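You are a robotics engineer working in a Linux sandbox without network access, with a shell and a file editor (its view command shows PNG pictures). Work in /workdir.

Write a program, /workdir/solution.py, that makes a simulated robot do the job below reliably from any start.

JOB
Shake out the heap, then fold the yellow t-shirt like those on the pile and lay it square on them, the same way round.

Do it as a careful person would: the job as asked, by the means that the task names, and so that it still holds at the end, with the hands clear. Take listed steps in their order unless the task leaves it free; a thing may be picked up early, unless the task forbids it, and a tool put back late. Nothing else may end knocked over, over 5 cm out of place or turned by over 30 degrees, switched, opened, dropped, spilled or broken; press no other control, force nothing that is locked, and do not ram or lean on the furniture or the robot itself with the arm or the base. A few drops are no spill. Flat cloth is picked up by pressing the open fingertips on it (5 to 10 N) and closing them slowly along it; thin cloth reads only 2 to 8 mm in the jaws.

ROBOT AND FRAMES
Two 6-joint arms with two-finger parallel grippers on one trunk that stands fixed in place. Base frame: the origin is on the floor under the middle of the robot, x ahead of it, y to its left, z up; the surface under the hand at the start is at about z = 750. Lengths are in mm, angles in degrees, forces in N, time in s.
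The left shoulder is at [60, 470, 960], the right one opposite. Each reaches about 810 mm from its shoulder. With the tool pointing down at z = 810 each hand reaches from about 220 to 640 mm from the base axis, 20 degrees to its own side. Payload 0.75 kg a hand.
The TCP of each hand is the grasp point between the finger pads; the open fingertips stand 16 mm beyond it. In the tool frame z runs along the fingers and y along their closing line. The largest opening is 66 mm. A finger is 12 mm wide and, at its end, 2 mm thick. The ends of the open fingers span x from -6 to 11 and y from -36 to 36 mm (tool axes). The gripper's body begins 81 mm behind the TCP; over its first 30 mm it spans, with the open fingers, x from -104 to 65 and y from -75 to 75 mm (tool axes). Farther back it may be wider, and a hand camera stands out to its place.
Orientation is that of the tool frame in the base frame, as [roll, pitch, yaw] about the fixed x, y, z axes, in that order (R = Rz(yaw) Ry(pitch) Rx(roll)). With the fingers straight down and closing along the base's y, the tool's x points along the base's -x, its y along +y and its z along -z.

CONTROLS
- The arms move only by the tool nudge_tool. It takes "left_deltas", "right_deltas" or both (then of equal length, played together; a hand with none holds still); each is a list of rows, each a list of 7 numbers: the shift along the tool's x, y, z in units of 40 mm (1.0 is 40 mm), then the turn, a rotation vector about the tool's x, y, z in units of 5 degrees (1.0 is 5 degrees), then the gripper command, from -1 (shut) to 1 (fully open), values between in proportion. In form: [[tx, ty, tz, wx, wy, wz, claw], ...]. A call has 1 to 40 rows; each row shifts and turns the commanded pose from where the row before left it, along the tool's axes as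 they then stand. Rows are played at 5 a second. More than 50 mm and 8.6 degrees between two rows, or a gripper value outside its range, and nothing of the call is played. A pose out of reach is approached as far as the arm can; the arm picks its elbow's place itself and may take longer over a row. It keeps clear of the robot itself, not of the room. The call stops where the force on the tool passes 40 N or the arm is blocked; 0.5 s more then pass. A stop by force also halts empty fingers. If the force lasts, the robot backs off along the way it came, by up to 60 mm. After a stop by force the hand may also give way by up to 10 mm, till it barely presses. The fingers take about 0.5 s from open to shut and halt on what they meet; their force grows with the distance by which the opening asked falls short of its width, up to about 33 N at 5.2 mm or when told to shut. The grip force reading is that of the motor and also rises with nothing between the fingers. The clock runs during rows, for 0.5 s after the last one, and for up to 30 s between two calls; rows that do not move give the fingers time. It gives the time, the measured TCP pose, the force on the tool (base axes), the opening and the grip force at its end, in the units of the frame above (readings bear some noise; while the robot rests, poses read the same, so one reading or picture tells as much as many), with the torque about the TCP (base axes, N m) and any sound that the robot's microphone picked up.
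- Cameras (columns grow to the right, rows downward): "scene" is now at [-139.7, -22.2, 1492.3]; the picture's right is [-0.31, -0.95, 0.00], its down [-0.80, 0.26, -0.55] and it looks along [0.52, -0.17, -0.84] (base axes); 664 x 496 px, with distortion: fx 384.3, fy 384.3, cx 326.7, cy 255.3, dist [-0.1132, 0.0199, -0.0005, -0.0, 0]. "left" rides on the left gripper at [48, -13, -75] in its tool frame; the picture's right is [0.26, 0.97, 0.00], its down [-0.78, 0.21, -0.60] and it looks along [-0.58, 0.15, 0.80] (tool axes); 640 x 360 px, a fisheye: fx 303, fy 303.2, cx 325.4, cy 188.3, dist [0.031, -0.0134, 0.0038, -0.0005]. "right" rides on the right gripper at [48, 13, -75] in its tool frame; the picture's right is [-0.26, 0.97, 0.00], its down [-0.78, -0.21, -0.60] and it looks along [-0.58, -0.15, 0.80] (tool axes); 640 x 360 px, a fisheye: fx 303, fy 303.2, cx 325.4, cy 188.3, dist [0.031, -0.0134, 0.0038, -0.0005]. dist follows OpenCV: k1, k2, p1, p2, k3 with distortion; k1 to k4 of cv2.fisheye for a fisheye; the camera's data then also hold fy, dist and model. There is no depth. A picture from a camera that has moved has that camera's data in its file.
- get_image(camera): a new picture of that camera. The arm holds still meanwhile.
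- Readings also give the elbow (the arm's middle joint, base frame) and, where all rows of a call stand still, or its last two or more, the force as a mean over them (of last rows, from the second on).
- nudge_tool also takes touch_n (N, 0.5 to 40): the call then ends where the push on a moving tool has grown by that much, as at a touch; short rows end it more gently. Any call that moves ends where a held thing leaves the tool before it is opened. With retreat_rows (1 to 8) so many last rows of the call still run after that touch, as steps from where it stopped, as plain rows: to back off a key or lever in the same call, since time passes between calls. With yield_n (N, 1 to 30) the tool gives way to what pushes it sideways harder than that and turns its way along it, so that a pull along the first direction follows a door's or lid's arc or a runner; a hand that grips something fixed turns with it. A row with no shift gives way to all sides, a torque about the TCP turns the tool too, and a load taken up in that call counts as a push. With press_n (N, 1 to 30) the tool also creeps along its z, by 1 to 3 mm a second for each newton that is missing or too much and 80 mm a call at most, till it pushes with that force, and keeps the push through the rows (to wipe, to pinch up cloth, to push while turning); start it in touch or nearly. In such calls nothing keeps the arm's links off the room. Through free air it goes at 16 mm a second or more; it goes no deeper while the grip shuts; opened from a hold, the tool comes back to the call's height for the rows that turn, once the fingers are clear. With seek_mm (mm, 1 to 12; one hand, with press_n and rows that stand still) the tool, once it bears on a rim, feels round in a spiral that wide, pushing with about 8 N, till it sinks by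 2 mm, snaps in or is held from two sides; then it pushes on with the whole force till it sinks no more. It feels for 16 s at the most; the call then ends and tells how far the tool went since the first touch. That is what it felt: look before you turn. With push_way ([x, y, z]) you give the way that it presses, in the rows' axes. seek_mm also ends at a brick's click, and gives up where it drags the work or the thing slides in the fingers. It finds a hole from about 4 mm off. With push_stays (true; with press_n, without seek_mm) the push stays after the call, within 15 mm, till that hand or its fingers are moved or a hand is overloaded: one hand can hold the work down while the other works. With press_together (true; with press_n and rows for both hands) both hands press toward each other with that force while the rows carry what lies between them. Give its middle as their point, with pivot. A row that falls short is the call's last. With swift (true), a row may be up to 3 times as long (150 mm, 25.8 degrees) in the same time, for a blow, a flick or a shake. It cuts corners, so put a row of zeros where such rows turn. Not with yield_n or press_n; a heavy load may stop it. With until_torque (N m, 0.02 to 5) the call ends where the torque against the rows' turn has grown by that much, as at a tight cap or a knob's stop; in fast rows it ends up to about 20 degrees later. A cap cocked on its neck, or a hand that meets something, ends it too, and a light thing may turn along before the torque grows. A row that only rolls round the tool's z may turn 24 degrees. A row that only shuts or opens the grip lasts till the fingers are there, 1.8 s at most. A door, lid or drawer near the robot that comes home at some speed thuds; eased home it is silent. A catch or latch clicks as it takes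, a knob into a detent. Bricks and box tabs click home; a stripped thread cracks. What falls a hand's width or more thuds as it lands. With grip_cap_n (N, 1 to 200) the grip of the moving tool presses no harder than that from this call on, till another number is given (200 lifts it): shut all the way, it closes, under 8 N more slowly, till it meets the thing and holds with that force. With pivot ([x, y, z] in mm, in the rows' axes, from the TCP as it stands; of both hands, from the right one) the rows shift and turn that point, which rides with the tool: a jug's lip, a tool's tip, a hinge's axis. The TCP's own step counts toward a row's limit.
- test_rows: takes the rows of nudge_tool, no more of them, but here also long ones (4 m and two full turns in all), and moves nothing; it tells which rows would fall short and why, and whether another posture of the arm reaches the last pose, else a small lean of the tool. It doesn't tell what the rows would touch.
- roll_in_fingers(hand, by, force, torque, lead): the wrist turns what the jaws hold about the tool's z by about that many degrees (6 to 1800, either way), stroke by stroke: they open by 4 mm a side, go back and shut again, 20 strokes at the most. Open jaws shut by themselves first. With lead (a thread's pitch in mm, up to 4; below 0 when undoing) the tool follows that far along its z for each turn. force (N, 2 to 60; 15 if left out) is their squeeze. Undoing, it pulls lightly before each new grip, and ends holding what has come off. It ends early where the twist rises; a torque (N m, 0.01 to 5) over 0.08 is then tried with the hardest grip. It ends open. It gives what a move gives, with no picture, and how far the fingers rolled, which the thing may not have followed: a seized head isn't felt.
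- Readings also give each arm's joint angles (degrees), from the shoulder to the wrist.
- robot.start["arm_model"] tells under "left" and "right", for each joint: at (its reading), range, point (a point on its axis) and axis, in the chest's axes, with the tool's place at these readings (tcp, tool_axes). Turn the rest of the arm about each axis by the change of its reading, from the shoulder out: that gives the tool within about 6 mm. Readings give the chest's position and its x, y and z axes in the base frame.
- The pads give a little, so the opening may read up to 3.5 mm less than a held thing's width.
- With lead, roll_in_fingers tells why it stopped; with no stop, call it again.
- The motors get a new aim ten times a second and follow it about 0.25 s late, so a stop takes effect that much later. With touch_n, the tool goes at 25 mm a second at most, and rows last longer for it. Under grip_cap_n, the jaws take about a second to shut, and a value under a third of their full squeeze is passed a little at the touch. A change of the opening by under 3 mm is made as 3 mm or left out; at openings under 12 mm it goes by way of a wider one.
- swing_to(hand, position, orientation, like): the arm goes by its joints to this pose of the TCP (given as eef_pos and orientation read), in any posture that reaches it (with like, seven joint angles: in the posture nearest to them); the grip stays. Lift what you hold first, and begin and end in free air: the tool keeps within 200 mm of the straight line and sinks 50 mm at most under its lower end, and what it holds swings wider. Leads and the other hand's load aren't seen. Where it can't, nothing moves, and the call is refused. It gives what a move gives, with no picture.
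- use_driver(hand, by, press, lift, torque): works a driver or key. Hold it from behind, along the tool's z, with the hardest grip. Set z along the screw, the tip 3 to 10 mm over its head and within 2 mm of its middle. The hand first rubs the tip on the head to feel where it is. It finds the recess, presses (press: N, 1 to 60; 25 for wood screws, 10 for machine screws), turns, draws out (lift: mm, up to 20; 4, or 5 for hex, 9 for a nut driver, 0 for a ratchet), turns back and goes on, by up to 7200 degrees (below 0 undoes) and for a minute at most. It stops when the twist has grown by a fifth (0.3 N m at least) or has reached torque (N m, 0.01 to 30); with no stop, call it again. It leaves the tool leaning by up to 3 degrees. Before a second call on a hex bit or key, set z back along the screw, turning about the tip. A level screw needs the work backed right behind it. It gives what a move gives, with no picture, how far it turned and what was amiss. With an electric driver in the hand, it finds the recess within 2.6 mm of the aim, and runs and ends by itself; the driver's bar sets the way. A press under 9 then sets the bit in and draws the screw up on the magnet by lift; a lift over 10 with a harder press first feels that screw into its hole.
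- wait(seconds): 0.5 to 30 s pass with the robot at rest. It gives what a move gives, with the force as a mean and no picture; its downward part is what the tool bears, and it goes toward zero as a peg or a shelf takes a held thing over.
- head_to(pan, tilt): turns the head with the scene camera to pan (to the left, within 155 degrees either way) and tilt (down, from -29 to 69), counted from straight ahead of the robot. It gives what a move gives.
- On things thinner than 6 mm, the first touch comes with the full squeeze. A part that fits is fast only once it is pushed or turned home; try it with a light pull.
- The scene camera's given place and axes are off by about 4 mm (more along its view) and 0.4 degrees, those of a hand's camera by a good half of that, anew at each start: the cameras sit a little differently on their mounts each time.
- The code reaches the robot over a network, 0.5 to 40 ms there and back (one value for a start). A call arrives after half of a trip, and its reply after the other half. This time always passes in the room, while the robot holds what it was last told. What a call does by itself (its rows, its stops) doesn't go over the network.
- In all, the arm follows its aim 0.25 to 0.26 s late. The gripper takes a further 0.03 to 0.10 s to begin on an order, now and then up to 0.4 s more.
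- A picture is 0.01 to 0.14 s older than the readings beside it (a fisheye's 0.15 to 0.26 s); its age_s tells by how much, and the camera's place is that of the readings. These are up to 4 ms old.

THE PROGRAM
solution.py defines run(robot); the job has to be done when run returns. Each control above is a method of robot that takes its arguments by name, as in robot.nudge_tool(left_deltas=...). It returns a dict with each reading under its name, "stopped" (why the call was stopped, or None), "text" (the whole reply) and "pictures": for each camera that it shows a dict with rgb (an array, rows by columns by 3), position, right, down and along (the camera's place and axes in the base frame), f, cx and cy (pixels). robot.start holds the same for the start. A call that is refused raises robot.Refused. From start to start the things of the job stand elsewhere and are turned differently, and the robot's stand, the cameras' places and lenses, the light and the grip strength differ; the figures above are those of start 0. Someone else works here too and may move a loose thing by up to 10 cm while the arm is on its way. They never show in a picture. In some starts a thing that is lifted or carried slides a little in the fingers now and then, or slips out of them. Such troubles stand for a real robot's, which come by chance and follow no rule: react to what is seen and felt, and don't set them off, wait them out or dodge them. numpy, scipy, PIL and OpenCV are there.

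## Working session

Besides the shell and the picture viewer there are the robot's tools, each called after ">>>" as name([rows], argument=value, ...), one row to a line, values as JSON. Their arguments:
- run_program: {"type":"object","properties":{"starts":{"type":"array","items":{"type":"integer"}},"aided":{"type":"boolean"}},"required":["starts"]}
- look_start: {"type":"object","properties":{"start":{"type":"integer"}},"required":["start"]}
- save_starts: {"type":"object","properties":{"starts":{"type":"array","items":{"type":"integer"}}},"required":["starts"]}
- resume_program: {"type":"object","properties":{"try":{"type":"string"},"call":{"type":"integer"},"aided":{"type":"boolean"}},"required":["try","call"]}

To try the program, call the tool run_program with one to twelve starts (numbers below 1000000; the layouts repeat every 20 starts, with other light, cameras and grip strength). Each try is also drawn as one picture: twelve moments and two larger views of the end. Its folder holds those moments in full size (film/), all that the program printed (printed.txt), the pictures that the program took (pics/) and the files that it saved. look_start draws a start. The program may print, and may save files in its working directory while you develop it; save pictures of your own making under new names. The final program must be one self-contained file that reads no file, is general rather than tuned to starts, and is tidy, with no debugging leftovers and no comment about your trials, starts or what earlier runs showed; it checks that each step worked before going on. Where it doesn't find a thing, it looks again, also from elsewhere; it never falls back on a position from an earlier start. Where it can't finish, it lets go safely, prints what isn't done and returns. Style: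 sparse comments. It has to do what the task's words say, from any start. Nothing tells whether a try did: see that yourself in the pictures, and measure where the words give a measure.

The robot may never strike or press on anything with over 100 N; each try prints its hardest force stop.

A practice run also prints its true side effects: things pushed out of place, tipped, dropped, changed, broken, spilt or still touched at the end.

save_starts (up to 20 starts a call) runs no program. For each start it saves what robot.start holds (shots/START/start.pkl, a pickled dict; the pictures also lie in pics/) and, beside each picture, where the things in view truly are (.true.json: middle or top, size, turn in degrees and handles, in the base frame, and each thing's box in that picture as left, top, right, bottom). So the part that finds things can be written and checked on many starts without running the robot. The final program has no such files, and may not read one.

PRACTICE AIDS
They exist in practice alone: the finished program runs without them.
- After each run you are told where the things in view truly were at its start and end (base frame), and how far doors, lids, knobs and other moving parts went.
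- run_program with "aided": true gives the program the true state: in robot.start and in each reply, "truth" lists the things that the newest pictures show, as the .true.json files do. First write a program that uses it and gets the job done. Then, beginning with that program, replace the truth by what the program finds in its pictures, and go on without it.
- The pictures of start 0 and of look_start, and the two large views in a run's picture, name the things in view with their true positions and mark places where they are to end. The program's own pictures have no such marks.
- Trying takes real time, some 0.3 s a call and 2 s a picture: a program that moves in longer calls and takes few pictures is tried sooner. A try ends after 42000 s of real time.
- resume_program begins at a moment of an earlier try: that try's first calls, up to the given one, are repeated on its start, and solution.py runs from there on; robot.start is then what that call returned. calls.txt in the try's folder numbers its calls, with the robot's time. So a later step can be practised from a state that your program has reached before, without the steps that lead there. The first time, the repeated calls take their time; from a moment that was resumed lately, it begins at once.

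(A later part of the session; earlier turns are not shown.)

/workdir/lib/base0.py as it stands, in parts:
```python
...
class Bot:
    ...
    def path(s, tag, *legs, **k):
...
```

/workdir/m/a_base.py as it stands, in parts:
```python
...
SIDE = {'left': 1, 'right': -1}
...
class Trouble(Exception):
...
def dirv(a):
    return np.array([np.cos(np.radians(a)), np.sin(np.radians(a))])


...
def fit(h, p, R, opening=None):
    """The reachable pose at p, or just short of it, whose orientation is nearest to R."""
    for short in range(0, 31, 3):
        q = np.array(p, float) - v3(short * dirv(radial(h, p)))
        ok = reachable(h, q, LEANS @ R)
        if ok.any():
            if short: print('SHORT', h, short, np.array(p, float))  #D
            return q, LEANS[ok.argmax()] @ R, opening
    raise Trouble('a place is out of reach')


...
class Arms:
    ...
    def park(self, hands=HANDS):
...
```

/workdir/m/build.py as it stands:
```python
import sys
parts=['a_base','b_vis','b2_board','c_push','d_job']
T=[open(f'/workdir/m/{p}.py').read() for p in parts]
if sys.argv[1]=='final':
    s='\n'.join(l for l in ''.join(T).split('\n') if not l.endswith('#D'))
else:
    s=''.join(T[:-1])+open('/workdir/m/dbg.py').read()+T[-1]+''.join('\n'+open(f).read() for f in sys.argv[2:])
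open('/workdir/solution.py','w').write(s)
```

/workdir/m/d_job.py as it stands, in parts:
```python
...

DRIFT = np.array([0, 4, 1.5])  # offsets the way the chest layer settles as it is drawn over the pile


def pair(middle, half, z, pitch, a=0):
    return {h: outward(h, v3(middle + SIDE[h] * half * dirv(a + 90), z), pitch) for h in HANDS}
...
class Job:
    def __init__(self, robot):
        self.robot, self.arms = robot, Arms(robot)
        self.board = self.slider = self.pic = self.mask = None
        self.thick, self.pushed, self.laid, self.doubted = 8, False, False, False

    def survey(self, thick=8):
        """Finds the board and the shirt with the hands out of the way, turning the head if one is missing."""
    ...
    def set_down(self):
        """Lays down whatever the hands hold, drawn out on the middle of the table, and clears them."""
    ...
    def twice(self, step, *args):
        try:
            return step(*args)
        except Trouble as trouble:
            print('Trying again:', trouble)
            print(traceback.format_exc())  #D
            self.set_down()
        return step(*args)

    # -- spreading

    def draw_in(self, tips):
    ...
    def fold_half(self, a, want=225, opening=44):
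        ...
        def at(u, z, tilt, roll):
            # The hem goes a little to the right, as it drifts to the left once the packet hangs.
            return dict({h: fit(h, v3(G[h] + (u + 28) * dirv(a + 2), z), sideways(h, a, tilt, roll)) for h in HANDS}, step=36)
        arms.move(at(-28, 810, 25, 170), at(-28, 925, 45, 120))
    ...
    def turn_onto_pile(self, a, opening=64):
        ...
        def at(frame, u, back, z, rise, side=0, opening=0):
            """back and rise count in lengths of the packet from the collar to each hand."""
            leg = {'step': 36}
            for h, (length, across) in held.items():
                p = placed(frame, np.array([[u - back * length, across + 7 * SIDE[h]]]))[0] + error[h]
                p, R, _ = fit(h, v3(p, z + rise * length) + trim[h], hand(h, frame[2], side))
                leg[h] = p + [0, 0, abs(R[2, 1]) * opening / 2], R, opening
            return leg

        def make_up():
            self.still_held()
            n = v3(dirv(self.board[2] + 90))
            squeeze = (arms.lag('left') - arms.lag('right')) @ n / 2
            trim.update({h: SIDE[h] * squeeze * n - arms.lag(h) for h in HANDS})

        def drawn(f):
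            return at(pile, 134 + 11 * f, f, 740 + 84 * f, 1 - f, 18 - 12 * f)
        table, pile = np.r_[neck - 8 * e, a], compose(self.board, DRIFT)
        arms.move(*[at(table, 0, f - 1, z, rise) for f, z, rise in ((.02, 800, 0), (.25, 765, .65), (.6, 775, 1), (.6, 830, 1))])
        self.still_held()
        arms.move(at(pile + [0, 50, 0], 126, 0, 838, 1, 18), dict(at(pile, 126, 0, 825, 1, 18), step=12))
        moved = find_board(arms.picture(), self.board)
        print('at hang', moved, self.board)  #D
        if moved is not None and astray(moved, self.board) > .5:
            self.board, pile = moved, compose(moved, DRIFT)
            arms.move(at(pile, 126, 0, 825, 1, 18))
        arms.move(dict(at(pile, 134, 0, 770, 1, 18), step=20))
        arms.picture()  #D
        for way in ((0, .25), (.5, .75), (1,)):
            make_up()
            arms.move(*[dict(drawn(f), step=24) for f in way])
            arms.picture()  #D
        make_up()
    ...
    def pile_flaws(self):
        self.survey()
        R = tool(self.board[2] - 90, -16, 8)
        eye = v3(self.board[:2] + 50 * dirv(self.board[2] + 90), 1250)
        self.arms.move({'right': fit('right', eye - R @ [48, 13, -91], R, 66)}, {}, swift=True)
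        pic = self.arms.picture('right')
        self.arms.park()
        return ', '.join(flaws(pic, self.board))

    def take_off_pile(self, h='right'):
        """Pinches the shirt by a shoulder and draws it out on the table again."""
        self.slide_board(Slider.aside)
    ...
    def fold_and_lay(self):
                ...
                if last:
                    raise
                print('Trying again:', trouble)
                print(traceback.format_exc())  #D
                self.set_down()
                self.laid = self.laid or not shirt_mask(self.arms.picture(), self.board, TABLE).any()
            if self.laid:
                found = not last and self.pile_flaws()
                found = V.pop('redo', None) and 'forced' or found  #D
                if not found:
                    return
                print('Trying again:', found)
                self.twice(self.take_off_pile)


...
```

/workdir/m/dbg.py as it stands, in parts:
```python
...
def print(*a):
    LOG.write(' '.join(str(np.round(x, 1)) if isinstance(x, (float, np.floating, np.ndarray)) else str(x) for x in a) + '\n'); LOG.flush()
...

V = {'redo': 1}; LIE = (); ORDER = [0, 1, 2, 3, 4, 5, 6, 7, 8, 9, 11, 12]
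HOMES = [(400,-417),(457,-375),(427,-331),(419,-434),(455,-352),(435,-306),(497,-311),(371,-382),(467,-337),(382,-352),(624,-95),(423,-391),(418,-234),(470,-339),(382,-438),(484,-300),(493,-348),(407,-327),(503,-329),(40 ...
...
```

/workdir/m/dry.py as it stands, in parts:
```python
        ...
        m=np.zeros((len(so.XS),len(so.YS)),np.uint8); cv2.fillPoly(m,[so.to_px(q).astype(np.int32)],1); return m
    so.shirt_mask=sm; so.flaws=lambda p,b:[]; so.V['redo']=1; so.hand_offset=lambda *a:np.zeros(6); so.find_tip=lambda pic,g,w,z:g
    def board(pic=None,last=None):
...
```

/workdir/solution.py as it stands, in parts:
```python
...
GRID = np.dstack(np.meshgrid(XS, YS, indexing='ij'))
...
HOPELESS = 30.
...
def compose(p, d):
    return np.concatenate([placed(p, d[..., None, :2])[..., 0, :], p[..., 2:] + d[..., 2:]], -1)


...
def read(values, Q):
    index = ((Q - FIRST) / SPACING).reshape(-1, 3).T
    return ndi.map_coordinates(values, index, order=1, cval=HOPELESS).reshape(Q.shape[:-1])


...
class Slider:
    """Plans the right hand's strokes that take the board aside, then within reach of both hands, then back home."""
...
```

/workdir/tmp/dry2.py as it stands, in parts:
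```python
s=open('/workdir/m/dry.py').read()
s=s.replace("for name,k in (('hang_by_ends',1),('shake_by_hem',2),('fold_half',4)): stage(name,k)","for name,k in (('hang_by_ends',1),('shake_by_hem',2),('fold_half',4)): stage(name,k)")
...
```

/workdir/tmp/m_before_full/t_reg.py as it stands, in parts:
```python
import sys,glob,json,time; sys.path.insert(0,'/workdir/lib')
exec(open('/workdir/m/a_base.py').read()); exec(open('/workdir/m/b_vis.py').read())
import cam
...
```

```bash
cd /workdir; cp m/d_job.py m/d_job_044.bak; python3 - <<'E'
import re
p='m/d_job.py'; s=open(p).read()
def rep(a,b):
    global s
    assert s.count(a)==1,a
    s=s.replace(a,b)
rep("DRIFT = np.array([0, 4, 1.5])  # offsets the way the chest layer settles as it is drawn over the pile\n\n\n","")
rep("            # The hem goes a little to the right, as it drifts to the left once the packet hangs.\n","")
rep("(u + 28) * dirv(a + 2)","(u + 28) * e")
rep("compose(self.board, DRIFT)","self.board")
rep("self.board, pile = moved, compose(moved, DRIFT)","self.board = pile = moved")
rep("across + 7 * SIDE[h]]","across + 7 * SIDE[h] - 2]")
rep("""            self.set_down()
        return step(*args)
""","""            self.set_down()
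            if self.laid and step == self.turn_onto_pile:
                return None
        return step(*args)
""")
rep("""                found = V.pop('redo', None) and 'forced' or found  #D
""","")
rep("""        self.arms.park()
        for last in""","""        self.arms.park()
        self.survey(24)
        if read(self.slider.values[Slider.near], self.board) >= HOPELESS - .01:
            raise Trouble('the pile stands where it cannot be slid within reach of both hands')
        for last in""")
open(p,'w').write(s)
p='m/a_base.py'; s=open(p).read()
rep("range(0, 31, 3)","range(0, 46, 3)")
open(p,'w').write(s)
p='m/dbg.py'; s=open(p).read(); rep("V = {'redo': 1}","V = {}"); open(p,'w').write(s)
p='m/dry.py'; s=open(p).read(); rep(" so.V['redo']=1;",""); open(p,'w').write(s)
E
python3 m/build.py dev; (timeout 50 python3 m/dry.py 13 | grep -v platform | tail -3)
cat > tmp/hop.py <<'E'
import sys; sys.path[:0]=['/workdir']
import os; os.chdir('/workdir/tmp')
import solution as so, numpy as np, pickle
from multiprocessing import Pool
H=[(400,-417,-9),(457,-375,25),(427,-331,-31),(419,-434,29),(455,-352,25),(435,-306,-3),(497,-311,-27),(371,-382,16),(467,-337,-3),(382,-352,-4),(624,-95,79),(423,-391,10),(418,-234,27),(470,-339,23),(382,-438,10),(484,-300,30),(493,-348,-14),(407,-327,3),(503,-329,-17),(401,-466,-1)]
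def f(i):
    h=np.array(H[i],float); T=((so.GRID[...,1]>-620)&(so.GRID[...,0]<900)).astype(np.uint8)
    s=so.Slider(T,h); return i,round(float(so.read(s.values[so.Slider.near],h)),1)
print(Pool(4).map(f,[3,6,10,14,16,18,19,2]))
E
timeout 60 python3 tmp/hop.py; python3 m/build.py final; grep -nE "#D|DEBUG|traceback|Spy|open\(" solution.py; python3 -c "import solution"
```

```text
   stroke 4 [ 452. -266.   32.] -> [ 435. -292.] 31 left 782
   stroke 4 [ 435. -292.   31.] -> [ 459. -346.] 31 left 841
13 time 213 cpu 4 ['SHORT left 3 [ 355.5 -249.7  824. ]', 'SHORT left 9 [ 331.6 -264.2  824. ]', 'SHORT left 3 [ 329.9 -265.3  840. ]', 'SHORT left 12 [ 296.5 -285.5  836. ]']
[(3, 2.6), (6, 5.6), (10, 30.0), (14, 2.4), (16, 4.7), (18, 5.0), (19, 3.5), (2, 5.1)]
```

>>> run_program(starts=[510])

```text
start 510: the program ran to its end; ended at 9 s after 7 calls; force stops 0; side effects: none; picture: runs/045_start510/film.png
truly, at the start (base frame, mm): t-shirt middle [458.0, 145.0, 780.0], its own corners (two of the hem, then the upper outer ends) [[438.0, 127.0, 762.0], [462.0, 127.0, 751.0], [546.0, 86.0, 751.0], [395.0, 228.0, 766.0]], the middle of its top edge [498.0, 182.0, 752.0], 22% lying open; folded t-shirt middle [625.0, -95.0, 793.0], turned -11.0 degrees; folded t-shirt middle [626.0, -97.0, 772.0], turned -12.0 degrees; shirt board middle [624.0, -95.0, 756.0], turned -11.0 degrees
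truly, at the end (base frame, mm): t-shirt middle [458.0, 145.0, 780.0], its own corners (two of the hem, then the upper outer ends) [[438.0, 127.0, 762.0], [462.0, 127.0, 751.0], [546.0, 86.0, 751.0], [395.0, 228.0, 766.0]], the middle of its top edge [498.0, 182.0, 752.0], 22% lying open; napkin middle [378.0, 699.0, 768.0], its own corners [[379.0, 749.0, 751.0], [469.0, 721.0, 751.0], [330.0, 755.0, 751.0], [287.0, 740.0, 751.0]], 22% lying open
Not done: the pile stands where it cannot be slid within reach of both hands
Not done: the shirt does not lie as it should: it is not on the pile
```

```bash
cd /workdir; cat m/b2_board.py; cat m/t_fl.py; cat m/tail.py; cat m/res.py
```

```text
BOARD, FOLDED = np.array([130., 120.]), np.array([114.5, 94.5])


def lookup(im, xy):
    px = to_px(xy)
    return ndi.map_coordinates(im, [px[..., 1], px[..., 0]], order=1)


def ring(inset, count=24):
    t, (hu, hv) = np.linspace(-1, 1, count), BOARD - inset
    return np.concatenate([np.column_stack(np.broadcast_arrays(u * hu, v * hv))
                           for u, v in ((t, 1), (t, -1), (1, t), (-1, t))])


def placed(poses, points):
    return poses[..., None, :2] + turned(points, poses[..., None, 2])


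def around(pose, shifts, turns):
    return pose + np.stack(np.meshgrid(shifts, shifts, turns), -1).reshape(-1, 3)


def slate_band(im):
    """Where the board's slate face shows beside cloth, and the cloth."""
    r, g, b = im[..., 0], im[..., 1], im[..., 2]
    slate = (r > .2) & (r < .6) & (b > .93 * r) & (g > np.where(r > .3, .97, 1.04) * r) & (abs(g - b) < .1 * g)
    cloth = ndi.binary_fill_holes(yellow(im)).astype(np.float32)
    return cv2.blur((slate & (GRID[..., 0] > 215)) * cv2.dilate(cloth, np.ones((31, 31), np.uint8)), (5, 5)), cloth


def fit_board(im, band, pose, reach=5):
    """The pose near the given one that best shows a slate face in a light rim, and how well."""
    for step, count in ((3, reach), (1, 5)):
        near = around(pose, step * np.arange(-count, count + 1.), step * np.arange(-2, 2.1, .5))
        face = placed(near, ring(10))
        rise = (lookup(im[..., 0], placed(near, ring(2.5))) - lookup(im[..., 0], face)).clip(-.1, .35)
        rim = (lookup(band, face) * (rise + .1)).mean(-1)
        pose = near[rim.argmax()]
    return pose, rim.max()


def find_board(pic, last=None):
    """Middle and collar heading of the pile's board, or None."""
    im, top = top_view(pic, TABLE + 12), top_view(pic, PILE_TOP - 6)
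    band, cloth = slate_band(im)
    bare = cv2.blur((im[..., 2] > .6) * (1 - cloth), (5, 5))
    seeds = GRID[::5, ::5][((cv2.blur(cloth, (90, 90)) > .4) & (cv2.blur(band, (130, 130)) > .012))[::5, ::5]]
    poses = np.array([(*p, a) for p in seeds for a in range(0, 90, 6)]).reshape(-1, 3)
    score = (lookup(band - bare, placed(poses, ring(15, 12))) - lookup(band, placed(poses, ring(-5, 12)))).mean(-1)
    found = [(None, .08)]
    while len(poses) and score.max() > 0 and len(found) < 6:
        pose = poses[score.argmax()].copy()
        score[np.linalg.norm(poses[:, :2] - pose[:2], axis=1) < 60] = 0
        white = GRID[(top[..., 2] > .8 * top[..., 0]) & (np.linalg.norm(GRID - pose[:2], axis=-1) < 85)]
        if last is None and len(white) < 200:
            continue
        far_end = heading(pose[:2] - white.mean(0)) if last is None else last[2]
        pose[2] = wrap(far_end + wrap(pose[2] - far_end, 90))
        found.append(fit_board(im, band, pose))
    return max(found, key=lambda fit: fit[1])[0]


def find_collar(im, cloth, d):
    """The lowest point of the collar's seam, a dark arc, in a view with the coordinates d."""
    shade = cv2.GaussianBlur(np.log(im[..., :2].sum(-1) + .02), (0, 0), 1.2)
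    seam = cv2.morphologyEx(shade, cv2.MORPH_BLACKHAT, np.ones((9, 9))).clip(0, .1) * ndi.binary_erosion(cloth, iterations=3)
    v = np.linspace(-48, 48, 25)
    poses = np.stack(np.meshgrid(np.arange(35., 112, 2), np.arange(-56., 57, 2), [-4, 0, 4]), -1).reshape(-1, 3)
    arcs = np.array([placed(poses, np.column_stack([v ** 2 / flat, v])) for flat in (65, 80, 100)]) - d[0, 0]
    score = ndi.map_coordinates(seam, np.moveaxis(arcs, -1, 0), order=1).mean(-1).max(0)
    return poses[score.argmax(), :2]


def flaws(pic, board):
    """What is amiss with the shirt on the pile, in a hand's picture from above."""
    im = top_view(pic, TABLE + 12)
    seen = fit_board(im, slate_band(im)[0], board, 13)[0]
    d = np.dstack(np.mgrid[-170:171, -150:151]).astype(float)
    im = top_view(pic, PILE_TOP + 21, placed(seen + (board - seen) * [.15, .15, 0], d))
    cloth = yellow(im)
    labels = ndi.label(ndi.binary_opening(ndi.binary_fill_holes(cloth), np.ones((7, 7))))[0]
    whole = labels == max(labels[170, 150], 1)
    pale = ndi.label((cloth == 0) & (abs(d) < [100, 80]).all(-1) & (d[..., 0] < 45))[0]
    own, below = np.sort(np.r_[0, 0, np.bincount(pale.ravel())[1:]])[:-3:-1]
    beyond, spike = [], []
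    for axis in (0, 1):
        for sign in (1, -1):
            edge = np.where(whole, sign * d[..., axis], 0).max(axis)[abs(d[..., 1 - axis].mean(axis)) < FOLDED[1 - axis] - 10]
            beyond.append(edge.max() - FOLDED[axis])
            spike.append(edge.max() - np.percentile(edge, 70))
    collar = find_collar(im, cloth, d)
    print('looks', np.array(beyond), np.array(spike), own, below, collar, seen - board)  #D
    DEBUG[:] = [im, collar]  #D
    found = {'it stands over the pile': max(beyond) > 20,
             'something sticks out': spike[0] > 17 or max(spike[1:]) > 13,
             'it is short of the near edge': below > 700,
             'it is not smooth': own < 6700,
             'its collar is off the middle': abs(collar[1]) > 26 or not 46 < collar[0] < 96}
    return [flaw for flaw, shown in found.items() if shown]
DEBUG = []  #D
import sys; sys.path.insert(0,'/workdir/m')
from t_top import *
import t_top
T=[]; t_top.n['print']=lambda *a:print(*[np.round(x).astype(int) if isinstance(x,np.ndarray) else x for x in a[1:]],end=' ')
for name,pic,b,neck in cases(*sys.argv[1:]):
    print(name,end=' '); r=flaws(pic,b); im,collar=DEBUG
    print('true',None if neck is None else neck.round(),r)
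    o=np.ascontiguousarray((im[::-1,::-1,::-1]*190).clip(0,255).astype(np.uint8)); cv2.circle(o,(int(150-collar[1]),int(170-collar[0])),3,(0,0,255),-1)
    cv2.rectangle(o,(55,55),(245,285),(255,0,0),1); o=cv2.resize(o,None,fx=1.3,fy=1.3,interpolation=cv2.INTER_CUBIC); cv2.putText(o,name,(4,14),0,.5,(255,0,0),2)
    for k,t in enumerate(r): cv2.putText(o,t,(4,435-16*k),0,.5,(0,0,255),1)
    T.append(o)
mont(T,4 if len(T)<13 else 5 if len(T)<21 else 7)
"""python3 m/tail.py RUN starts tag:k ... : crops of raw scene pictures round the shirt (zoomed)"""
import sys,re; sys.path.insert(0,'/workdir/m')
from seq import *
T=[]; specs=[a.split(':') for a in sys.argv[3:]]
for s in sys.argv[2].split(','):
    S=shots(sys.argv[1],s); L=open(f'/workdir/runs/{sys.argv[1]}_start{s}/log.txt').read()
    A=lambda s:np.array(re.findall(r'-?\d+\.?\d*',s),float)
    b=A(re.findall(r'^at hang .*?\] (\[.*\])',L,re.M)[-1]) if re.findall(r'^at hang .*?\] (\[.*\])',L,re.M) else np.array([355,-255,0])
    for tag,k,where in specs:
        m=[q for q in S if re.search(tag,q[1]) and q[1].endswith('.s')]; o=np.zeros((330,330,3),np.uint8)
        if -len(m)<=int(k)<len(m):
            pic=load(m[int(k)][0]); c={'t':[430,5,760],'p':[b[0],b[1],815],'h':[b[0]+80,b[1]+20,900]}[where]; u,v=n['project'](pic,np.array(c,float)); r={'t':70,'p':62,'h':82}[where]
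            o=cv2.resize(cv2.getRectSubPix(np.ascontiguousarray(pic['rgb'][...,::-1]),(2*r,2*r),(float(u),float(v))),(330,330),interpolation=cv2.INTER_CUBIC)
        cv2.putText(o,s,(4,14),0,.5,(255,0,0),2); T.append(o)
mont(T,len(specs) if len(specs)>3 else 2*len(specs))
"""python3 m/res.py RUN : the end state from above, in the pile's frame, with its outline and the 25 mm limit"""
import sys,re,ast; sys.path.insert(0,'/workdir/m')
from lab import *
from scipy.optimize import minimize
n=lib('a_base','b_vis','b2_board'); globals().update({k:n[k] for k in 'sample project placed ring axes local rot v3 dirv'.split()})
A=lambda s:np.array(re.findall(r'-?\d+\.?\d*(?:e[-+]\d+)?',s),float)
def register(pic,b):
    im=cv2.GaussianBlur(pic['rgb'].astype(np.float32),(0,0),.8); r,g,bl=im[...,0]+1,im[...,1],im[...,2]
    white=np.percentile(im[...,2],80)
    tab=np.median(im[im[...,2]>=white],0); im=im/tab; r,g,bl=im[...,0]+1e-3,im[...,1],im[...,2]
    slate=((r>.17)&(r<.6)&(bl>.93*r)&(g>1.0*r)&(bl<1.12*g)).astype(np.float32); bare=(bl>.62).astype(np.float32); rim=((r>.5)&(bl<.8*r)&(bl>.55*r)).astype(np.float32)
    P=[np.column_stack([placed(b,ring(k,30)),np.full(120,762)]) for k in (11,3,-7)]
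    def cam(x):
        R=rot(x[:3],1); return dict(pic,position=pic['position']+x[3:]*4,**{k:R@pic[k] for k in('right','down','along')})
    best=None
    for sig,starts in ((6,[np.array([i,j,0,0,0,0.]) for i in(-4,0,4) for j in(-4,0,4)]),(2,None),(1,None)):
        S,B,M=[cv2.GaussianBlur(m,(0,0),sig) for m in(slate,bare,rim)]
        def f(x):
            U=[project(cam(x),p)[:,::-1].T for p in P]; L=lambda m,k:n['ndi'].map_coordinates(m,U[k],order=1).mean()
            return -(L(S,0)-L(B,0)+.5*L(M,1)-L(S,2)+.5*L(B,2))+.0008*(x**2).sum()
        best=min((minimize(f,x,method='Powell',options=dict(xtol=.05,ftol=1e-3)) for x in starts or [best.x]),key=lambda r:r.fun)
    return cam(best.x)
T=[]
for d in sorted(sum([glob.glob(f'/workdir/runs/{r}'+('' if 'start' in r else '_start*')) for r in sys.argv[1:]],[]),key=lambda d:(d.split('/')[-1][:3],int(d.split('start')[-1]))):
    L=open(d+'/log.txt').read()
    if 'END shirt board' not in L: continue
    E=[A(x) for x in re.findall(r'^END .*?(\[.*)',L,re.M)]; b=np.r_[E[-1][:2],E[-1][3]+90]; top=max(E,key=lambda e:e[2]); p=np.r_[top[:2],top[3]+90]
    pic=register(load(sorted(glob.glob(d+'/pics/*right.png'))[-1]),b)
    K=1.3; U,V=np.meshgrid(np.arange(165,-165,-1/K),np.arange(150,-150,-1/K),indexing='ij'); e,nn=axes(p[2])
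    im=sample(pic,p[:2]+U[...,None]*e+V[...,None]*nn,822+(-U/115*8).clip(-8,8))[...,::-1].clip(0,255).astype(np.uint8).copy()
    px=lambda u,v:(int((150-v)*K),int((165-u)*K))
    for m,c in((0,(255,0,0)),(25,(0,0,255)),(-25,(0,0,255))): cv2.rectangle(im,px(114.5+m,94.5+m),px(-114.5-m,-94.5-m),c,1)
    t=re.findall(r'^    T (.*)',L,re.M)[-1]; a=A(t); own,neck,cor=a[:12].reshape(4,3),a[12:15],a[20:32].reshape(4,3)
    for q,c in [(neck,(255,0,0))]+[(q,(0,0,255)) for q in own]+[(q,(0,160,0)) for q in cor]: cv2.circle(im,px(*local(q[:2],p[:2],p[2])),3,c,-1)
    print(d.split('/')[-1],'neck',np.round(local(neck[:2],p[:2],p[2])),'centre',np.round(local(a[17:19],p[:2],p[2])),'top',a[16],'pile on board',np.round(local(p[:2],b[:2],b[2])),p[2]-b[2])
    v=re.findall(r'^variant.*',L,re.M); cv2.putText(im,d.split('/')[-1]+' '+re.sub(r"[{}' ]",'',v[0].split('{')[1] if v and '{' in v[0] else ''),(5,15),0,.45,(255,0,0),1)
    T.append(im)
mont(T,4)
```

```bash
cd /workdir; for d in runs/043_start* runs/044_start*; do echo "== $d"; grep -E "^(Not done|Trying|looks|at hang|packet|SHORT)" $d/log.txt | cut -c1-190 | grep -v "caught no\|slipped" | head -14; done
```

```text
== runs/043_start300
packet [305.7  11.1] 3.4 held [208.4  56.8 211.9 -53.7] error [-6.2 -0.1 -4.2  3.6]
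at hang [ 386. -286.   22.] [ 386. -286.   22.]
SHORT left 15 [ 226.9 -283.2  831. ]
looks [ 3.5 -2.5  7.5 11.5] [ 7.  3.  8. 16.] 7520 5 [61.  0.] [-5. -6. -1.]
Trying again: something sticks out
packet [278.7  -2. ] 3.8 held [205.8  68.9 203.1 -71. ] error [-6.9 -0.  -1.4  3.5]
at hang [ 382. -271.   22.] [ 382. -271.   22.]
looks [ 1.5 -0.5  5.5  1.5] [5. 4. 4. 6.] 7922 0 [53.  8.] [-8. -7.  0.]
looks [ 1.5 -0.5  5.5  1.5] [5. 3. 4. 9.] 7861 0 [53.  8.] [-10.  -1.   0.]
== runs/043_start302
packet [290.5   3. ] 0.2 held [211.1  66.6 212.  -62.9] error [-0.8  0.3 -2.6  8.7]
at hang [ 386.  -245.     4.5] [ 386.  -245.     4.5]
looks [ 1.5  8.5 26.5  2.5] [ 4.  6. 13.  1.] 7984 0 [61. -8.] [-10. -10.   1.]
Trying again: it stands over the pile
packet [291.1  11.9] 2.1 held [209.7  68.8 210.1 -66.8] error [-0.2  0.5 -2.   8.4]
at hang [ 385.  -245.     7.5] [ 385.  -245.     7.5]
looks [  1.5 -10.5   2.5   9.5] [4. 1. 2. 6.] 7926 21 [ 71. -12.] [ -8.  -13.    0.5]
looks [  3.5 -10.5   2.5   9.5] [5. 1. 1. 6.] 7820 30 [ 71. -16.] [-12.   -8.    1.5]
== runs/043_start303
packet [302.3  18.6] 0.5 held [204.5  54.7 212.4 -62. ] error [-0.1  1.  -3.3  5.9]
at hang [ 370. -248.    4.] [ 370. -248.    4.]
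looks [ 13.5 -18.5  -4.5  13.5] [ 2.  5.  2. 11.] 7617 1412 [ 83. -20.] [-10.   -9.   -0.5]
Trying again: it is short of the near edge
packet [293.1  -3.6] 0.5 held [202.7  63.2 220.8 -67.7] error [-3.2 -0.9 -3.5  2.4]
at hang [ 368.  -260.     9.5] [ 368.  -260.     9.5]
looks [-0.5  5.5  3.5  9.5] [5.  6.4 2.  5. ] 6475 18 [51. 34.] [ 7.  -5.  -0.5]
Trying again: it is not smooth, its collar is off the middle
Trying again: stopped in row 15 (left hand): the arm was blocked (arm near the other arm); the commanded pose is now the measured one
Not done: the shirt would not lie flat
Not done: the shirt does not lie as it should: it is not on the pile
== runs/043_start308
packet [315.3 -22.1] 5.6 held [195.6  57.4 203.6 -65.4] error [ 1.1 -5.3 -0.1 -5.9]
SHORT left 6 [ 543.9 -168.3 1020.6]
at hang [ 444. -263.   19.] [ 444. -263.   19.]
SHORT left 6 [ 551.5 -165.7  965.6]
SHORT left 9 [ 558.6 -166.9  956.9]
looks [-1.5 28.5 13.5  2.5] [11. 15.  9.  2.] 7896 0 [39. 24.] [ 14. -22.   2.]
Trying again: it stands over the pile, something sticks out, its collar is off the middle
Trying again: the fold is not neat
Not done: the shirt would not lie flat
Not done: the shirt does not lie as it should: it is not on the pile
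== runs/043_start311
packet [311.5  19.8] -3.9 held [210.4  52.2 210.4 -50. ] error [-0.8  0.4  5.3  2.7]
at hang [ 388. -272.   28.] [ 388. -272.   28.]
SHORT left 21 [ 229.5 -290.1  826.8]
looks [-0.5 -7.5  4.5  1.5] [ 2.   1.  10.   2.2] 7296 115 [ 69. -16.] [ 5. 21.  2.]
looks [ 1.5 -8.5  4.5  1.5] [ 3.  1. 10.  2.] 7290 163 [ 69. -16.] [11.  16.   2.5]
== runs/043_start313
packet [304.7 -20.4] 0.9 held [212.5  61.1 204.9 -57.9] error [-2.5 -0.6 -1.9  9.9]
at hang [ 448.  -283.    30.5] [ 448. -283.   31.]
SHORT left 18 [ 349.5 -266.2  825.5]
SHORT left 24 [ 320.1 -283.5  819.1]
SHORT left 18 [ 318.4 -284.5  835.1]
SHORT left 30 [ 285.  -304.6  831.1]
looks [ 0.5 -6.5  8.5  1.5] [3. 2. 6. 7.] 7431 34 [65.  4.] [-13.  -4.   2.]
looks [ 0.5 -6.5 11.5  2.5] [3. 3. 8. 1.] 7435 35 [65.  8.] [-15.   0.   2.]
== runs/043_start314
packet [282.2  15. ] -0.3 held [213.7  64.4 215.7 -67.2] error [ 1.  -5.5 -6.6  2.5]
at hang [ 366.  -255.     7.5] [ 366.  -255.     7.5]
looks [-0.5 -1.5 -4.5  9.5] [3.  1.4 3.  5. ] 8461 0 [ 55. -18.] [-12.   2.   2.]
looks [-0.5 -2.5 -4.5  9.5] [3. 1. 2. 5.] 8365 0 [ 55. -16.] [-11.   10.    2.5]
== runs/043_start315
packet [296.2  10.1] -2.3 held [207.5  65.3 203.3 -60.7] error [2.  0.3 1.8 0.8]
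at hang [ 473.  -271.    30.5] [ 473.  -271.    30.5]
SHORT left 12 [ 384.5 -246.8  822. ]
SHORT left 21 [ 349.3 -268.1  821.3]
SHORT left 15 [ 347.6 -269.1  837.3]
SHORT left 21 [ 314.  -288.9  833.3]
looks [  2.5 -11.5  -2.5   6.5] [3. 2. 2. 6.] 8027 399 [ 69. -22.] [ 7.  -7.   1.5]
looks [  2.5 -10.5  -2.5   7.5] [4. 2. 2. 6.] 7972 350 [ 69. -22.] [ 6.  -7.   1.5]
== runs/043_start316
packet [292.5  13.4] 2.8 held [207.   62.9 205.1 -62.9] error [-0.3 -2.   5.2  0.6]
at hang [ 448. -272.   32.] [ 448. -272.   32.]
SHORT left 9 [ 355.6 -254.7  826.4]
SHORT left 15 [ 326.  -271.4  818.2]
SHORT left 9 [ 324.3 -272.4  834.2]
SHORT left 21 [ 291.3 -293.1  830.2]
looks [ 4.5 -3.5 -6.5  5.5] [8. 2. 2. 4.] 8308 0 [ 63. -14.] [-26.   12.   -1.5]
looks [ 4.5 -4.5 -5.5  4.5] [7. 1. 3. 3.] 8259 0 [ 63. -22.] [-22.   23.   -1.5]
== runs/043_start317
packet [311.7  -8. ] 4.1 held [205.6  57.7 213.6 -62.2] error [-5.7 -0.9 -0.1  1.5]
at hang [ 403. -257.   13.] [ 403. -257.   13.]
looks [ 6.5 -8.5  4.5  7.5] [6.4 2.  6.  4. ] 8283 3 [69. 16.] [ 22. -10.  -2.]
looks [  8.5 -11.5   4.5   7.5] [7. 0. 5. 3.] 8283 9 [69. 16.] [ 21.  -16.   -2.5]
== runs/043_start318
packet [292.8  10.9] 0.3 held [213.5  65.7 208.1 -61.3] error [8.5 1.4 9.4 4.3]
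at hang [ 467. -244.   20.] [ 467. -244.   20.]
looks [ 0.5 -3.5 13.5  5.5] [ 8.  1. 12.  3.] 8107 0 [ 57. -20.] [20. 21.  2.]
looks [ 1.5 -3.5 14.5  4.5] [ 3.  1. 12.  2.] 8083 0 [ 57. -20.] [23.  16.   1.5]
== runs/043_start319
SHORT left 3 [ 325.  -200.3  722.3]
packet [291.6   7.5] 3.2 held [207.   59.2 208.3 -57.2] error [ 5.7 -1.8 -6.   0.6]
at hang [ 380.  -268.    17.5] [ 380.  -268.    17.5]
looks [  8.5 -12.5  -5.5  11.5] [10.  1.  3.  6.] 8181 48 [ 73. -22.] [ -3.  -37.   -0.5]
looks [  9.5 -12.5  -4.5  10.5] [10.  1.  3.  6.] 8139 39 [ 73. -20.] [-22.  -32.   -0.5]
== runs/044_start400
packet [293.2  14.6] -4.8 held [211.8  51.9 217.4 -51.7] error [-6.7 -1.  -2.6  5.6]
at hang [ 383.  -274.    23.5] [ 383.  -274.    23.5]
looks [-4.5  5.5 -0.5  2.5] [ 8.  2.  5. 13.] 7858 120 [49. -4.] [ 0. -6. -1.]
Trying again: forced
packet [285.5 -34.5] -0.1 held [202.4  75.8 205.  -69.7] error [-2.7 -3.1  2.  -0.8]
at hang [ 382.  -286.    21.5] [ 382.  -285.    21.5]
looks [-0.5 -2.5 13.5 12.5] [3. 0. 7. 4.] 8115 0 [55. 18.] [-3. -3. -1.]
looks [ 0.5 -2.5 13.5 12.5] [1. 1. 6. 5.] 7990 2 [57. 18.] [-6.   1.  -0.5]
== runs/044_start401
packet [306.7  15.3] 2.1 held [201.1  61.3 202.9 -66.6] error [-0.1 -0.5  8.1  1.8]
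at hang [ 403. -274.   34.] [ 403. -274.   34.]
SHORT left 9 [ 249.8 -298.4  848.2]
looks [  6.5 -10.5   9.5   2.5] [10.  1.  7.  2.] 7358 64 [61.  8.] [-9. -4. -5.]
Trying again: forced
packet [273.7  14.5] 1.2 held [205.7  60.3 213.1 -55.3] error [-0.6  0.6  4.9  0.3]
at hang [ 411.  -288.    37.5] [ 411.  -288.    37.5]
SHORT left 9 [ 316.2 -276.4  844. ]
SHORT left 21 [ 293.7 -294.7  837.7]
SHORT left 15 [ 292.1 -296.   853.7]
Trying again: a place is out of reach
Trying again: the shirt is not in sight
looks [16.5 -9.5 12.5  6.5] [12.  2.  8. 13.] 7500 318 [81. 10.] [-9. -4. -5.]
looks [16.5 -9.5 13.5  5.5] [12.  1.  8.  5.] 7470 290 [79.  8.] [-8.  -6.  -4.5]
== runs/044_start402
packet [291.2  10.7] -3.2 held [213.2  67.1 221.4 -63.9] error [ 2.2 -1.8  1.6  6.2]
at hang [ 388.  -249.     5.5] [ 388.  -249.     5.5]
looks [ 0.5 -5.5  6.5  5.5] [3. 2. 4. 6.] 8145 38 [63. -4.] [-6.   2.  -0.5]
Trying again: forced
packet [280.4  20.5] -7.0 held [209.9  63.6 214.3 -59.2] error [0.8 1.  1.4 2.5]
at hang [ 391. -288.   22.] [ 391. -288.   22.]
SHORT left 12 [ 234.9 -279.   833.8]
looks [ 4.5 -0.5 13.5  5.5] [ 8.  1. 12.  4.] 7840 15 [ 55. -34.] [-9.  7.  0.]
Trying again: its collar is off the middle
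packet [308.7  19.7] -8.4 held [210.1  70.2 207.3 -69.2] error [ 0.  -1.5  1.7  6.5]
at hang [ 393. -272.   13.] [ 392. -272.   13.]
looks [ 8.5 -5.5 19.5 14.5] [ 8.  1. 11.  9.] 7708 13 [ 67. -18.] [-9.   5.   0.5]
looks [ 9.5 -4.5 18.5 17.5] [ 8.  2. 11. 10.] 7703 43 [ 69. -14.] [-10.    6.    0.5]
== runs/044_start403
packet [298.   22.7] -2.3 held [208.7  60.5 216.6 -56.3] error [-5.6 -0.7 -2.1  1.5]
at hang [ 370. -243.    5.] [ 370. -242.    5.]
looks [  6.5 -10.5   4.5   3.5] [9. 1. 2. 1.] 7755 46 [69. 20.] [  3.  -16.   -0.5]
Trying again: forced
SHORT right 6 [630.9  26.7 773. ]
packet [278.1  23.1] 5.1 held [207.4  69.3 221.3 -73.3] error [-5.6 -4.8 -3.9  0.7]
at hang [ 369. -256.   14.] [ 369. -256.   14.]
looks [13.5 -7.5 16.5  8.5] [11.   1.4  9.4  4. ] 7085 0 [65.  8.] [  0.  -18.   -0.5]
looks [12.5 -8.5 16.5  9.5] [11.   1.   7.4  4.4] 7037 12 [65. 10.] [ -6. -19.   0.]
== runs/044_start404
packet [288.9  27. ] -4.0 held [208.2  66.3 211.  -73.2] error [ 7.1 -2.7  1.1  2.9]
at hang [ 421. -277.   27.] [ 420. -277.   27.]
looks [-1.5  5.5 11.5  5.5] [9. 3. 7. 1.] 7833 0 [47. 22.] [  5. -15.   0.]
Trying again: forced
packet [289.7   5.5] -0.3 held [207.3  57.1 215.1 -66.2] error [ 2.1 -2.3  0.2  2.3]
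at hang [ 426. -287.   28.] [ 426. -287.   28.]
SHORT left 9 [ 335.1 -266.7  830. ]
SHORT left 15 [ 296.3 -286.2  828.9]
SHORT left 12 [ 294.6 -287.2  844.9]
Trying again: a place is out of reach
Trying again: the shirt is not in sight
looks [14.5 -8.5 11.5  8.5] [ 8.  3. 14.  5.] 8180 72 [77. 22.] [  6. -15.  -1.]
Trying again: something sticks out
Not done: the shirt would not lie flat
== runs/044_start405
packet [296.4   3.9] -2.2 held [208.3  60.1 206.7 -60.3] error [-1.7 -5.2 -0.1  0.7]
at hang [ 414. -271.   23.] [ 414. -271.   23.]
looks [-0.5  3.5  8.5 -2.5] [ 5.  7. 10.  7.] 7423 105 [57. 14.] [-16.   2.  -1.]
Trying again: forced
packet [294.7 -23.1] 4.6 held [206.8  60.6 212.3 -58.3] error [-1.3 -5.8 -5.2  5.6]
at hang [ 412.  -277.    30.5] [ 412.  -277.    30.5]
SHORT left 9 [ 283.9 -276.   816.7]
SHORT left 3 [ 282.2 -277.   832.7]
Trying again: a place is out of reach
Trying again: the shirt is not in sight
looks [ -0.5   3.5  16.5 -11.5] [7.4 1.  4.  3. ] 7732 49 [35. 50.] [-19.   3.  -1.]
Trying again: its collar is off the middle
Trying again: the fold is not neat
packet [275.6 -14.5] 6.0 held [208.2  51.8 208.8 -68.7] error [-3.6 -3.2  0.3  5.3]
== runs/044_start406
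packet [300.2  -8.4] 1.0 held [208.8  57.9 210.9 -58. ] error [-3.5 -0.4 -3.4 -1.4]
at hang [ 461. -268.   28.] [ 461. -268.   28.]
SHORT left 3 [ 364.8 -245.8  830.4]
SHORT left 6 [ 335.2 -260.4  821.3]
SHORT left 12 [ 299.5 -280.6  833.3]
looks [ 4.5  4.5  3.5 -2.5] [5.4 5.  2.4 7. ] 8240 11 [59. 28.] [ 1.  -4.  -0.5]
Trying again: forced
packet [304.5  34.6] -9.7 held [216.4  39.4 216.9 -55.4] error [-5.2  0.6 -4.5  1.2]
SHORT left 3 [ 555.7 -153.3 1041.4]
at hang [ 462. -247.   20.] [ 462. -247.   20.]
looks [ 4.5 -2.5 15.5 14.5] [ 4.  1. 17. 11.] 8206 27 [65. 18.] [ 3. -2. -1.]
Trying again: something sticks out
packet [279.6 -30.2] 5.9 held [209.7  63.7 209.6 -61.4] error [-2.  -1.7 -4.1 -1.3]
at hang [ 465. -246.   21.] [ 465. -246.   21.]
== runs/044_start407
packet [297.9  20.3] -4.6 held [208.6  55.3 217.  -63.1] error [-1.   3.4  6.   5.8]
at hang [ 346. -253.    2.] [ 346. -253.    2.]
looks [ 3.5 -6.5 16.5  7.5] [ 5.  1. 13.  8.] 7715 83 [63. -2.] [-9.  12.   0.5]
Trying again: forced
packet [308.2  17.7] -2.8 held [204.2  69.4 200.9 -54.4] error [-8.8 -1.7  3.9  2.8]
at hang [ 360.  -330.    18.5] [ 360.  -330.    18.5]
SHORT left 6 [ 268.7 -285.2  836. ]
Trying again: a place is out of reach
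Trying again: the shirt is not in sight
looks [-5.5  0.5 11.5  1.5] [ 9.  4.  4. 14.] 7173 59 [49. 10.] [-6. 17.  1.]
Trying again: something sticks out
packet [302.5  26.7] -5.1 held [202.6  63.6 203.6 -51.5] error [-7.1  0.8  5.9  3.4]
at hang [ 338.  -244.     5.5] [ 338.  -244.     5.5]
looks [10.5 -4.5 12.5 -2.5] [13.  1.  1.  9.] 8140 95 [65. 20.] [-10.   14.    1.5]
== runs/044_start408
packet [292.3   2.7] -1.7 held [216.1  55.1 219.6 -55.5] error [-7.3 -4.5 -8.6 -3.2]
at hang [ 435.  -270.    24.5] [ 435.  -270.    24.5]
looks [-0.5 26.5 17.5 -4.5] [ 1.  10.   4.4  4. ] 8039 32 [43. 56.] [  3. -23.   2.]
Trying again: forced
packet [262.3  -9.9] 4.7 held [217.7  57.2 220.6 -61.1] error [-6.1 -8.8 -9.1 -3.6]
at hang [ 426. -281.   35.] [ 426. -281.   35.]
SHORT left 18 [ 315.1 -284.3  830.7]
Trying again: a place is out of reach
Trying again: the shirt is not in sight
looks [-3.5 35.5 13.5  5.5] [9.  8.4 6.  6.4] 7017 12 [35. 54.] [  2. -21.   2.]
Trying again: it stands over the pile, its collar is off the middle
SHORT left 6 [639.8 -15.1 773. ]
packet [294.9   4.9] -1.8 held [205.3  63.6 215.  -63.4] error [ -6.4 -13.3 -11.5   0.7]
at hang [ 431.  -278.    24.5] [ 431.  -278.    24.5]
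== runs/044_start409
packet [283.9   9.7] -4.3 held [211.5  58.7 207.8 -57. ] error [ 3.1 -2.  -3.9  0.9]
at hang [ 381. -258.   12.] [ 381. -257.   12.]
looks [  9.5 -10.5  -1.5   0.5] [14.  1.  6.  7.] 7782 30 [ 67. -20.] [  9.  -20.    2.5]
Trying again: forced
packet [298.3  -3.7] -3.2 held [206.6  51.6 211.2 -48.5] error [ 6.9  1.  -4.2  2.6]
at hang [ 384.  -262.    11.5] [ 384.  -261.    11.5]
looks [  1.5  -8.5   1.5 -11.5] [4. 1. 2. 1.] 7806 172 [61. 20.] [  7.  -18.    3.5]
looks [  1.5  -8.5   1.5 -11.5] [4. 2. 1. 1.] 7801 185 [61. 20.] [  2.  -20.    3.5]
== runs/044_start410
SHORT left 9 [638.6 -14.9 764. ]
SHORT right 3 [ 769.8 -229.3  764. ]
== runs/044_start412
packet [292.8  13. ] -2.1 held [214.5  57.4 220.3 -54.6] error [20.3  1.6  7.1  5.9]
at hang [ 445.  -284.    30.5] [ 445.  -284.    30.5]
SHORT left 3 [ 413.9 -236.   856.2]
SHORT left 24 [ 368.  -264.6  820.9]
Trying again: a place is out of reach
Not done: it found no way there; nothing moved
looks [  6.5 -12.5  10.5 -12.5] [ 6.  1. 11.  0.] 7204 311 [ 75. -12.] [12.  20.  -2.5]
```

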